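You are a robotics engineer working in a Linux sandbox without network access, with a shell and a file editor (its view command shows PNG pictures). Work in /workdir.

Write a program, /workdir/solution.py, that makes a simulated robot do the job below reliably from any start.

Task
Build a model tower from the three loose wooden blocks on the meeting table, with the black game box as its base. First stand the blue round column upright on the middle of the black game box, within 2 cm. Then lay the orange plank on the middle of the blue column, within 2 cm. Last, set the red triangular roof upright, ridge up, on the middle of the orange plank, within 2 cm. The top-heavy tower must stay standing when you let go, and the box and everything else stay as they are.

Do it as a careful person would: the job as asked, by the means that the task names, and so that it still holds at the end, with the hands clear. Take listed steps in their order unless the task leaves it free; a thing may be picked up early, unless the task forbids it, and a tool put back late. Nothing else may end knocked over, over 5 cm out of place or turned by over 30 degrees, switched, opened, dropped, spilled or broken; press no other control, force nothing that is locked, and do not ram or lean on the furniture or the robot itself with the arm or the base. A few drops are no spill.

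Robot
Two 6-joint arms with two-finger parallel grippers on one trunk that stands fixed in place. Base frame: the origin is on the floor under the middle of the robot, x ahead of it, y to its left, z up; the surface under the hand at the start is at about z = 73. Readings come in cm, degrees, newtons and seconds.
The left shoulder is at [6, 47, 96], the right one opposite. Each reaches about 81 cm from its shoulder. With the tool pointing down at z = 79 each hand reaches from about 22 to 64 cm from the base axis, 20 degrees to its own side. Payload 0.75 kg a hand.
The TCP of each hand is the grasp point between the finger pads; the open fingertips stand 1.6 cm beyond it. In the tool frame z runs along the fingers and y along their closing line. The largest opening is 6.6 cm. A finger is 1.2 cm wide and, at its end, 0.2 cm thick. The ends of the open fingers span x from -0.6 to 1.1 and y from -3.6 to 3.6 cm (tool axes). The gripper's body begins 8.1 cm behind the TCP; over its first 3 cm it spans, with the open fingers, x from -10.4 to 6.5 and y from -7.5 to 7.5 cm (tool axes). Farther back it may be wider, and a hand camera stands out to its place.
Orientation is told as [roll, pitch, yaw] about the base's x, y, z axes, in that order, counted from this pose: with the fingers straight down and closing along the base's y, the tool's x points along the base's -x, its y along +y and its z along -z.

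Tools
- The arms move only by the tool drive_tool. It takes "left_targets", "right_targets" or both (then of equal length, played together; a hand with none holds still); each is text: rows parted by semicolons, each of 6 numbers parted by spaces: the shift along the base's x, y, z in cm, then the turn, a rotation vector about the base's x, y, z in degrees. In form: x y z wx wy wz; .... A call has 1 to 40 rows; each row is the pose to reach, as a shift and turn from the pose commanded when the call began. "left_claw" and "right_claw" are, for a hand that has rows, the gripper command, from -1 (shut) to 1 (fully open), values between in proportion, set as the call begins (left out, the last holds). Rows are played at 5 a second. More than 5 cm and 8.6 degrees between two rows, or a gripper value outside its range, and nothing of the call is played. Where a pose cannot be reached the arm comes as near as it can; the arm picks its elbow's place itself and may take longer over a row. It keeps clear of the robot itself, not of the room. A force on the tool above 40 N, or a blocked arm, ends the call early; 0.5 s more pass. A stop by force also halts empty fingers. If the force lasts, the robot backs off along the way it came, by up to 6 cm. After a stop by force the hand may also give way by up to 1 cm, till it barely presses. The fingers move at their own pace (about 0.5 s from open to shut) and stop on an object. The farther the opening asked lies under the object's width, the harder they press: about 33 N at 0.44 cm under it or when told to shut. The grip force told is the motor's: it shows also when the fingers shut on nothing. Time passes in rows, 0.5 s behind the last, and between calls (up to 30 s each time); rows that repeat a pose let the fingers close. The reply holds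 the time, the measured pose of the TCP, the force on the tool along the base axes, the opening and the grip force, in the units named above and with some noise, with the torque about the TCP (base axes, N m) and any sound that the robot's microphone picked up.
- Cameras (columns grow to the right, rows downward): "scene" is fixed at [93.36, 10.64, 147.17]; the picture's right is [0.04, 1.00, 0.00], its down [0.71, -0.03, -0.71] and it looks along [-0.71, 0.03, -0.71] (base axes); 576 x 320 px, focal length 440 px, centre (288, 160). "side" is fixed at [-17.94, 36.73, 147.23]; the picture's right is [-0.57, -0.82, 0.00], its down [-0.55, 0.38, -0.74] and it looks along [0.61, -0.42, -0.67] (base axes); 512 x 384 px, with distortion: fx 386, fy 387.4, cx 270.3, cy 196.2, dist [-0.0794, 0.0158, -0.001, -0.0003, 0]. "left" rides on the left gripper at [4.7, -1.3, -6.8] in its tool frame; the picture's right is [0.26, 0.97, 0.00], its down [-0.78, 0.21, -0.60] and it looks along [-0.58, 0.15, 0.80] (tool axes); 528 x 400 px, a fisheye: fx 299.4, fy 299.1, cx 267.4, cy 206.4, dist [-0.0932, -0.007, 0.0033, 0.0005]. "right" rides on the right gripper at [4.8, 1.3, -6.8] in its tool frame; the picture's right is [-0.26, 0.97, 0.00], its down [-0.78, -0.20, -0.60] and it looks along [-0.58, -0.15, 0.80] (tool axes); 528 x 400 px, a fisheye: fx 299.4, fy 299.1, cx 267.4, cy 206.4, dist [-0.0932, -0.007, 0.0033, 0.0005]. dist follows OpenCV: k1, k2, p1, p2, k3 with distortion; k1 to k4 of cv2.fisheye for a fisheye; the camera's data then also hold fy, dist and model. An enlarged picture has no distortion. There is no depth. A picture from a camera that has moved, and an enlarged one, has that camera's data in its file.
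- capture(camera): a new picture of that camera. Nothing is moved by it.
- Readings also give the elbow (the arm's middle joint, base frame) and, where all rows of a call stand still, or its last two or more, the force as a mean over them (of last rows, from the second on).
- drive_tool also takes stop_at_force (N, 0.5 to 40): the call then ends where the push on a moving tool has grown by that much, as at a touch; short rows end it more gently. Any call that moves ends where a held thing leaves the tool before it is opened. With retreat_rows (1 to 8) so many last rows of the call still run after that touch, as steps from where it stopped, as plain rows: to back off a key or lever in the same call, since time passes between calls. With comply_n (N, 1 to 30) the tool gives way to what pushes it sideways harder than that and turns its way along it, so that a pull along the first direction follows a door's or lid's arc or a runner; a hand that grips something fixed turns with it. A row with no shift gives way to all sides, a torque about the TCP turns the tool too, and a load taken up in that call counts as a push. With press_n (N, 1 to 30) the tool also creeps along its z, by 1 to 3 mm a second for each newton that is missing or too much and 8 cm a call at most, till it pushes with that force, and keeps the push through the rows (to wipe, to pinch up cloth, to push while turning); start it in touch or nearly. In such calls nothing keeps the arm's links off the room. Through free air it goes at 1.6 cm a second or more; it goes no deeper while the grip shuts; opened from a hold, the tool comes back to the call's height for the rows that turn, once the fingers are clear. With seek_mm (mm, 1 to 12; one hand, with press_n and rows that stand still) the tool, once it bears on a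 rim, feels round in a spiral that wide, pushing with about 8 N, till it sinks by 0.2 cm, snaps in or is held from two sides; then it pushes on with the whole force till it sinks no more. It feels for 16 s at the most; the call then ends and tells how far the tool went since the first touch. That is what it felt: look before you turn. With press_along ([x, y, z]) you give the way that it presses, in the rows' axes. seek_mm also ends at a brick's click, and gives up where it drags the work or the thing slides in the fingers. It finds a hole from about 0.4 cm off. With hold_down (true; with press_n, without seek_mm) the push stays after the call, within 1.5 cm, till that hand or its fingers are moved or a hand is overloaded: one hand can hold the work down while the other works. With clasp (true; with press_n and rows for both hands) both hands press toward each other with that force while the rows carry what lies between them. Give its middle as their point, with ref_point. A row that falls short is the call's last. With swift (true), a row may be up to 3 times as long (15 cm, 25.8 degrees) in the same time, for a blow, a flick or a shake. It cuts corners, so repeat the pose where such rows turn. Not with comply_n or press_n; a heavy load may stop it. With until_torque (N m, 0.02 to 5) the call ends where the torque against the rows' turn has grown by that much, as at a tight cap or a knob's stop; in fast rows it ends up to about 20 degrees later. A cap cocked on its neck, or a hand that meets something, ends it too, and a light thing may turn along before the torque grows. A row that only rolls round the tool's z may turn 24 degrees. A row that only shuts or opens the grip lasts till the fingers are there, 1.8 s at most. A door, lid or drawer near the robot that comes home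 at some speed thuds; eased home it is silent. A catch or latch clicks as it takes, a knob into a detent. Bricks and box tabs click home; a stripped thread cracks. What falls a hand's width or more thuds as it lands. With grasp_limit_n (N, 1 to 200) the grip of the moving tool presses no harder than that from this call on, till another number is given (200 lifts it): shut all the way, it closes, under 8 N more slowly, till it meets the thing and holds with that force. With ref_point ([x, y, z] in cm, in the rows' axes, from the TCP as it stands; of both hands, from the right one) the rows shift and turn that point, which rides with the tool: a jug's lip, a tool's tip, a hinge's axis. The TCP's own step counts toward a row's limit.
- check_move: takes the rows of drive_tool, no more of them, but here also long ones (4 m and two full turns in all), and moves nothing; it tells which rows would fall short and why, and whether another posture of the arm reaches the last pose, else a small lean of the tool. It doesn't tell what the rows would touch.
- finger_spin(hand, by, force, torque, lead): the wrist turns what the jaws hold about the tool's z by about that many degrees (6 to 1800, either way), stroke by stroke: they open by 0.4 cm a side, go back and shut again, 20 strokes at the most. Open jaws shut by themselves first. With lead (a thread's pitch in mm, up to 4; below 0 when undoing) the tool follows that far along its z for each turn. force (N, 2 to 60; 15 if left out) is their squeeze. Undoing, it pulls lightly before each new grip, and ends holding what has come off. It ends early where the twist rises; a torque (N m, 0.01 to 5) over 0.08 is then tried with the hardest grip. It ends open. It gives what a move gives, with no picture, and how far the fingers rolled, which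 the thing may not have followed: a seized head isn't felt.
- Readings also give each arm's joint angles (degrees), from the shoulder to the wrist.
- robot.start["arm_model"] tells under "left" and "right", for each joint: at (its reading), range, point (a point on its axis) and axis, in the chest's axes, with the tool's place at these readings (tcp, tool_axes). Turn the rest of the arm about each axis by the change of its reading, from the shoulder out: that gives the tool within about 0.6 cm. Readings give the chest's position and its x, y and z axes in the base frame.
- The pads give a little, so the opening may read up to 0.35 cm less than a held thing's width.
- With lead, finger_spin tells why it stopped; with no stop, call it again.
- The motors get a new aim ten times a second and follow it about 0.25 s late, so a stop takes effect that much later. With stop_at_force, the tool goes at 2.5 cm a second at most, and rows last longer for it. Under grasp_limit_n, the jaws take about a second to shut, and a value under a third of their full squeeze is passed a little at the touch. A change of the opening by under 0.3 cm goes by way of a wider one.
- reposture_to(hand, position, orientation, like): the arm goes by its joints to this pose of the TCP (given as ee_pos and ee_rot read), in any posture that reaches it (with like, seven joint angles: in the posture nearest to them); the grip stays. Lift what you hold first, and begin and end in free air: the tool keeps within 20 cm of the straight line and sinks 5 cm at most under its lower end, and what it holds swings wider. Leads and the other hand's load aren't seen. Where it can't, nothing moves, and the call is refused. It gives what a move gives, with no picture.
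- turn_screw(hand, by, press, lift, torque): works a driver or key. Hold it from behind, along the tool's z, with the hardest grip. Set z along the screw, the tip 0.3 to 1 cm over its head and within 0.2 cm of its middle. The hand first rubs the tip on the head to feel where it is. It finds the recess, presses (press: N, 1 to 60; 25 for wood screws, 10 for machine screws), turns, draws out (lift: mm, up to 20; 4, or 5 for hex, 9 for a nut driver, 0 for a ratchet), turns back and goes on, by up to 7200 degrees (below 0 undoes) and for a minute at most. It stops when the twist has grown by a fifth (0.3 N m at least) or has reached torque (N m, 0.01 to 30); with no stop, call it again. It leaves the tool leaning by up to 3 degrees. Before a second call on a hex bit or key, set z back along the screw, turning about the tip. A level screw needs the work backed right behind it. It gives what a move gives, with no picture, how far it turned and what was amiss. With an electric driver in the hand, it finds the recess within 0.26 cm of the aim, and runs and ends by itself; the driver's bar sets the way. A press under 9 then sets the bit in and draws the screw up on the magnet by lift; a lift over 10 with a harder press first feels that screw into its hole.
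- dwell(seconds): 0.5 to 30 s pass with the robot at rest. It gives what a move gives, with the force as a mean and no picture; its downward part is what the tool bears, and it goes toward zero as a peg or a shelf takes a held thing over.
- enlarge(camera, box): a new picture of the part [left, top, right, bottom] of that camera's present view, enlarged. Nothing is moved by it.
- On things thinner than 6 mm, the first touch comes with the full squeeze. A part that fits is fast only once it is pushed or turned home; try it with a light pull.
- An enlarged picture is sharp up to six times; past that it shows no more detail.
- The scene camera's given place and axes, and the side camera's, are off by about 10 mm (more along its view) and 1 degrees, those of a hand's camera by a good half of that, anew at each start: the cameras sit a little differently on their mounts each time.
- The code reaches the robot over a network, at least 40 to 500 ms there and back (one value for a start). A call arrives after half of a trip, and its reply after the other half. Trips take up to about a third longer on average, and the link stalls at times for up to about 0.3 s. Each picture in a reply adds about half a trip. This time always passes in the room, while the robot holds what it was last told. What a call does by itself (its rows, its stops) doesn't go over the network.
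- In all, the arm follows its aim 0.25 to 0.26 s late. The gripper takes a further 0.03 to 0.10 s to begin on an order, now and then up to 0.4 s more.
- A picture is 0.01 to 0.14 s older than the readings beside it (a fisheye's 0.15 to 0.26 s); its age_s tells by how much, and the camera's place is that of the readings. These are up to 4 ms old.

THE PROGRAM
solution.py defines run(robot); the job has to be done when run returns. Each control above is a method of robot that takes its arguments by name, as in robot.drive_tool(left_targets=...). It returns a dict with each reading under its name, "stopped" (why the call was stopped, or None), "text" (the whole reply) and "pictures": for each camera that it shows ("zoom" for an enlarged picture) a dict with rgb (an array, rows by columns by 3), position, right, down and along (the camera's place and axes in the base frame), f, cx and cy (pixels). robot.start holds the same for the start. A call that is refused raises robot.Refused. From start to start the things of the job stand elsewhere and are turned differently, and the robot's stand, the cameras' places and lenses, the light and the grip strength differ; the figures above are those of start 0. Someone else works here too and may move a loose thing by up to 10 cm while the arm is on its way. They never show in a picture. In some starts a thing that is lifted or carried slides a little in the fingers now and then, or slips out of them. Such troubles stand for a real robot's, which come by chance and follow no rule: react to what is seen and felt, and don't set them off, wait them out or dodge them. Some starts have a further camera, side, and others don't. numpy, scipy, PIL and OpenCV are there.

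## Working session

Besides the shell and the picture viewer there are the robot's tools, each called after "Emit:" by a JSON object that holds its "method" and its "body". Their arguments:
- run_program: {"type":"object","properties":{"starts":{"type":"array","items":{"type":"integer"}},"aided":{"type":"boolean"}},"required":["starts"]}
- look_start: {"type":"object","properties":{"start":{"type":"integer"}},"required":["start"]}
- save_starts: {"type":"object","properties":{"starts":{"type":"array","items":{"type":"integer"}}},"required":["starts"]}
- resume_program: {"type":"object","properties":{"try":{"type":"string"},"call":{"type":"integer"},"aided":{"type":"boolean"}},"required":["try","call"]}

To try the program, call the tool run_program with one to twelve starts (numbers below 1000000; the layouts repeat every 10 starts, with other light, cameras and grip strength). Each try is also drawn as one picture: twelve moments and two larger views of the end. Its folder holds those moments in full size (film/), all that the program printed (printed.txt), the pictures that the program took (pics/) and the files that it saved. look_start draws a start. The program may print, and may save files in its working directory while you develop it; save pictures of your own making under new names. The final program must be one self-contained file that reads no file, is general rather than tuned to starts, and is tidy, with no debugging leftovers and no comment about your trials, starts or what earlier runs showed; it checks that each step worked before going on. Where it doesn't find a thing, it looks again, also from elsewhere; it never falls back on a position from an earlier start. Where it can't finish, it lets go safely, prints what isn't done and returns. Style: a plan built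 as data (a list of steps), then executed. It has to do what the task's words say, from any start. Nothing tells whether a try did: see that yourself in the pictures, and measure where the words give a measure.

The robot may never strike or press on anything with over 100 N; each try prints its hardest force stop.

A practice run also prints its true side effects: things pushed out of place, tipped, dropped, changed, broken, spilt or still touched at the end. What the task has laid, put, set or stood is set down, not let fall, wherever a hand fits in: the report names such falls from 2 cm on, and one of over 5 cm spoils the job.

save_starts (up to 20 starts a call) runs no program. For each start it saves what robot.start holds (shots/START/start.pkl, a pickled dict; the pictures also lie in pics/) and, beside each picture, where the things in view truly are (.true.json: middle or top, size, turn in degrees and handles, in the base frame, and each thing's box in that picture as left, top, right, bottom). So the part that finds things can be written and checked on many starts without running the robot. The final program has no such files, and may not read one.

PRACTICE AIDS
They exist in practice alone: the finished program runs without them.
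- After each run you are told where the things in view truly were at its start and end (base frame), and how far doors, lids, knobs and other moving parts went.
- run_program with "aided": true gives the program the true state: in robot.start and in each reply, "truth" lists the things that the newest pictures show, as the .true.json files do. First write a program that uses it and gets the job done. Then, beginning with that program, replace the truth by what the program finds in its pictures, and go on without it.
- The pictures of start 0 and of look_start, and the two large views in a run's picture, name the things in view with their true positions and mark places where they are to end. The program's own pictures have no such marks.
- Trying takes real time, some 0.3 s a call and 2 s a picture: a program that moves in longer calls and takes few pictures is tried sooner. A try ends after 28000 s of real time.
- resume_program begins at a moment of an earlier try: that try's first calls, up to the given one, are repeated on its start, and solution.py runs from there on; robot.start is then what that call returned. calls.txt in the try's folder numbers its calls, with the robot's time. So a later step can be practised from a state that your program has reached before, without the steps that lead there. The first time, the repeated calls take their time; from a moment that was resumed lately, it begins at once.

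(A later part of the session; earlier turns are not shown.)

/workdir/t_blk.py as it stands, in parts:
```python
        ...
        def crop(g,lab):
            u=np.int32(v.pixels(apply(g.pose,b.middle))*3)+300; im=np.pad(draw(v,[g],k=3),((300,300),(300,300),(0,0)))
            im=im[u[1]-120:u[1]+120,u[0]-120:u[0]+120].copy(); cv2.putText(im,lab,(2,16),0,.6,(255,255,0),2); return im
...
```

View /workdir/runs/053_start233/film.png

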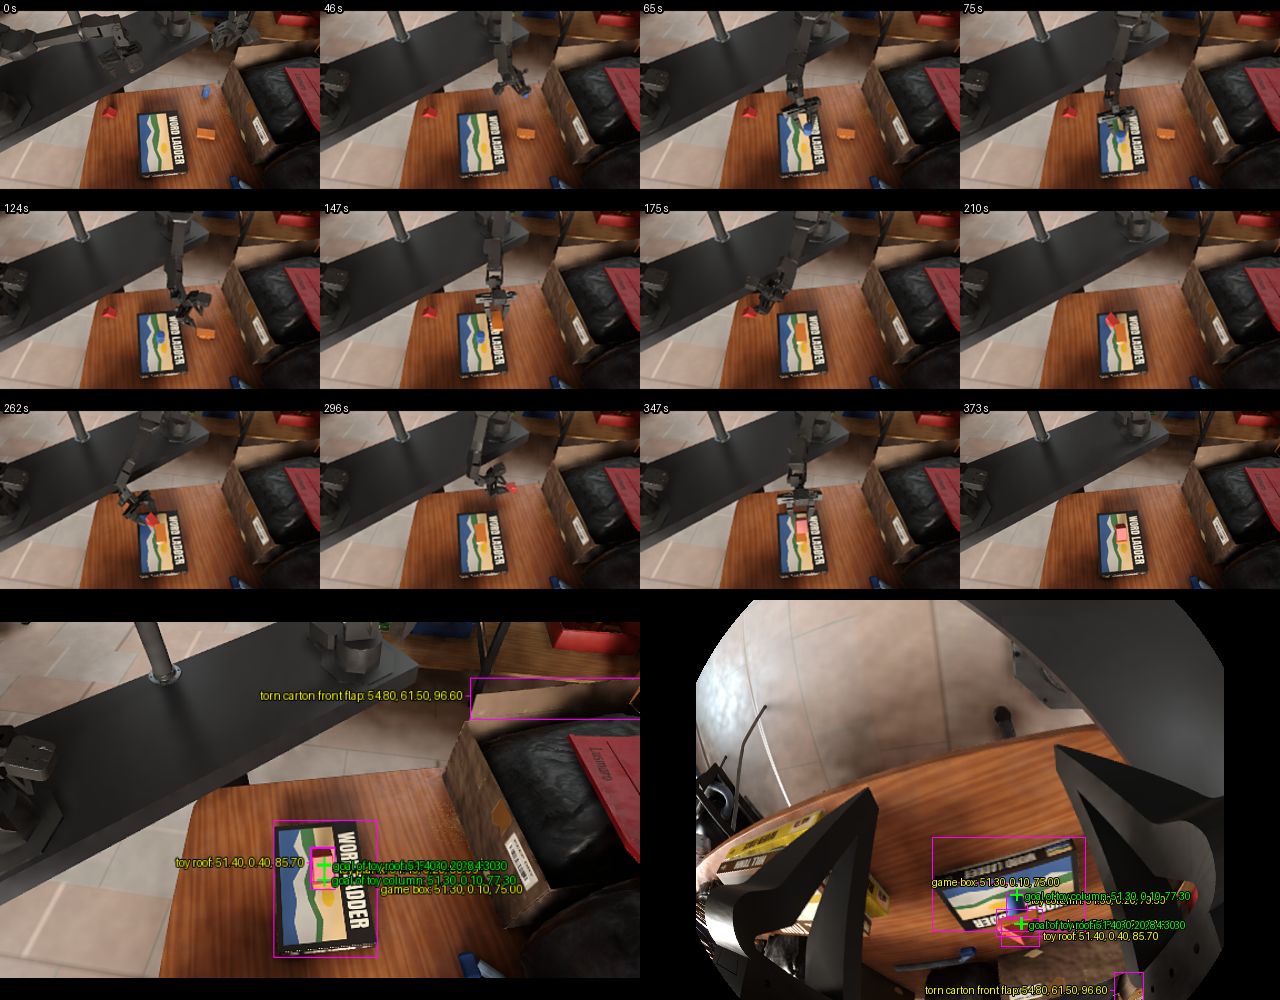

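View /workdir/runs/053_start227/film.png

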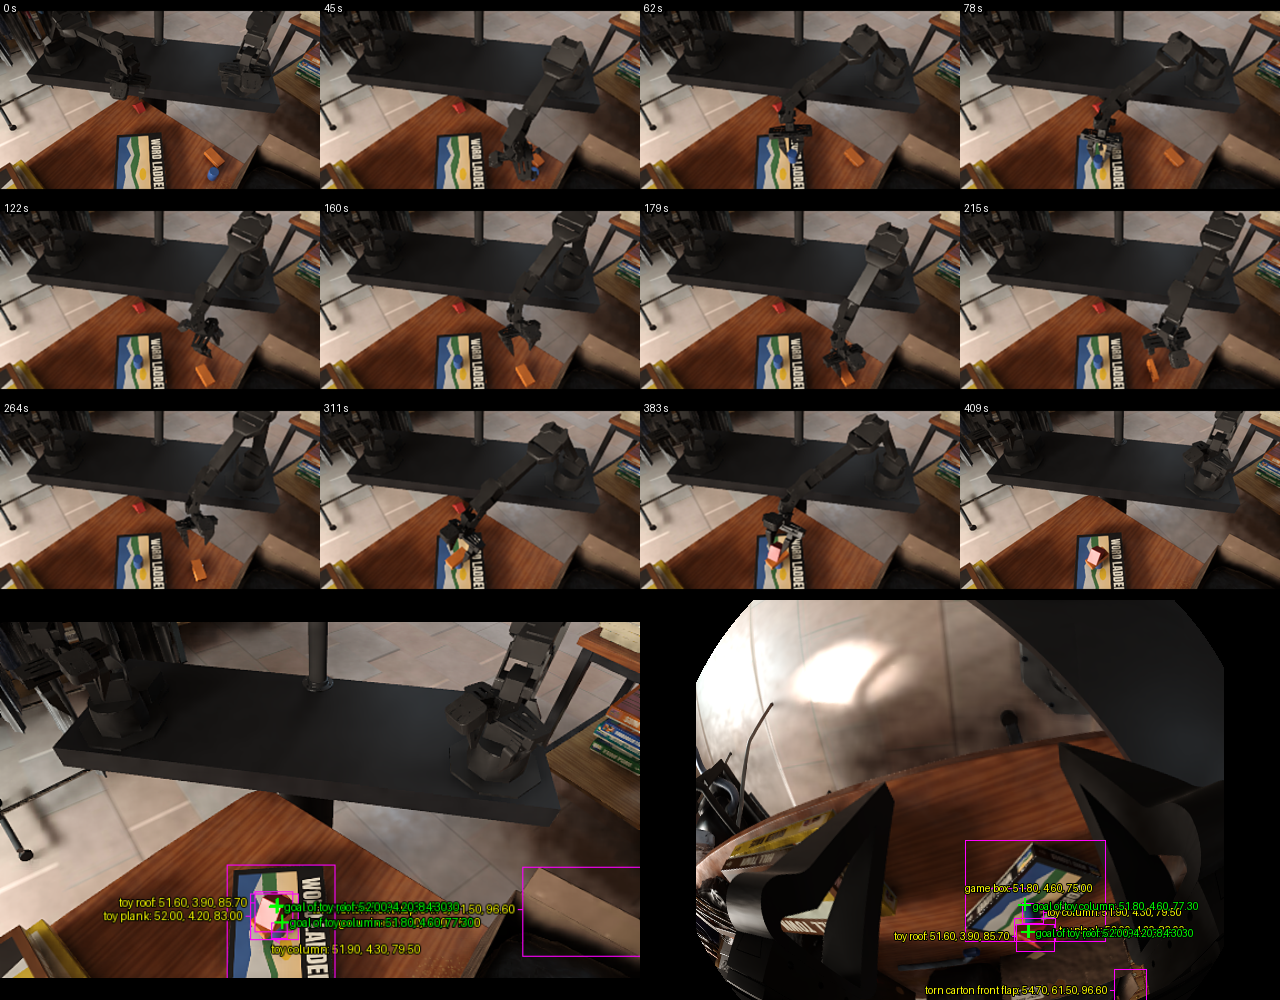

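```bash
cd /workdir; python3 - <<'E'
from PIL import Image, ImageDraw
ss=[224,225,226,228,229,230,231,232]
sheet=Image.new('RGB',(1280,4*380))
for i,s in enumerate(ss):
    im=Image.open(f'runs/053_start{s}/film.png').convert('RGB').crop((0,610,640,990))
    ImageDraw.Draw(im).text((4,0),str(s),fill='white')
    sheet.paste(im,((i%2)*640,(i//2)*380))
sheet.save('/tmp/ends_053.png')
E
md5sum solution.py; grep -nE "open\(|pickle|imwrite|truth|np\.load|np\.save" solution.py | head
```

```text
2978ce2eb40ccadbf4907da4742f4922  solution.py
```

View /tmp/ends_053.png

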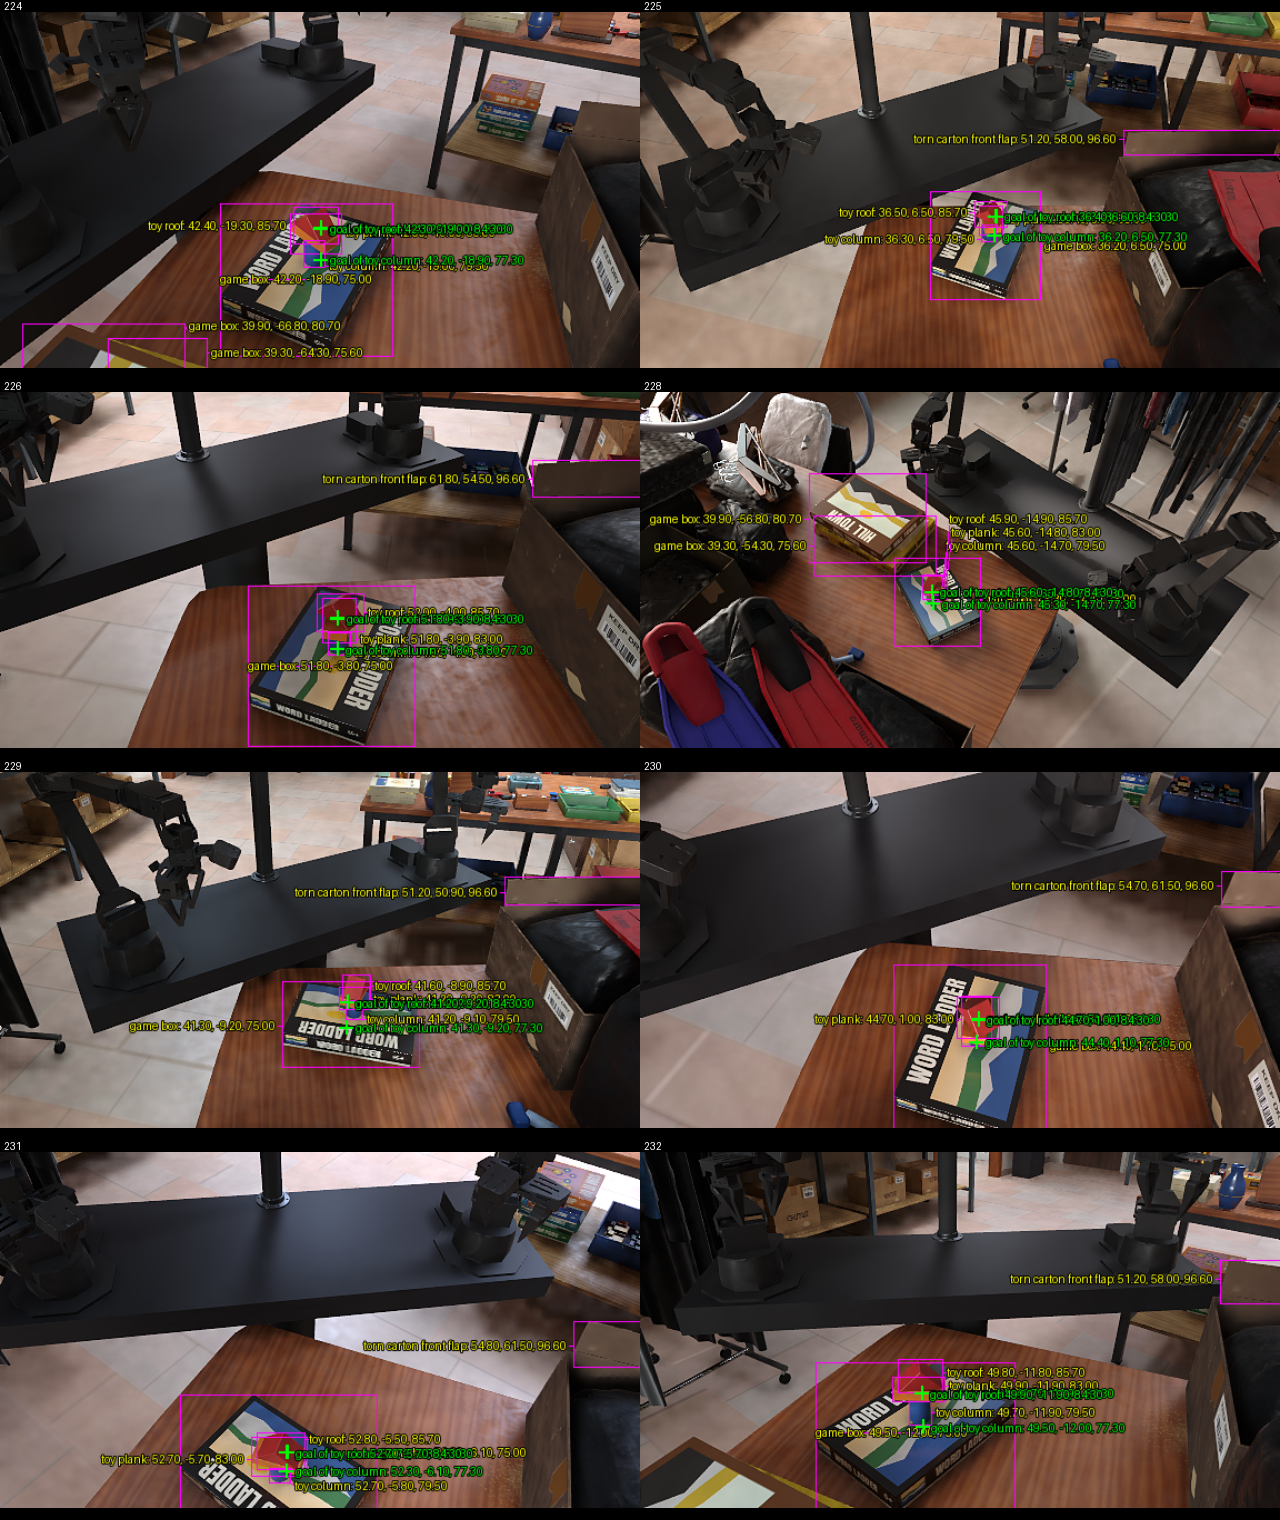

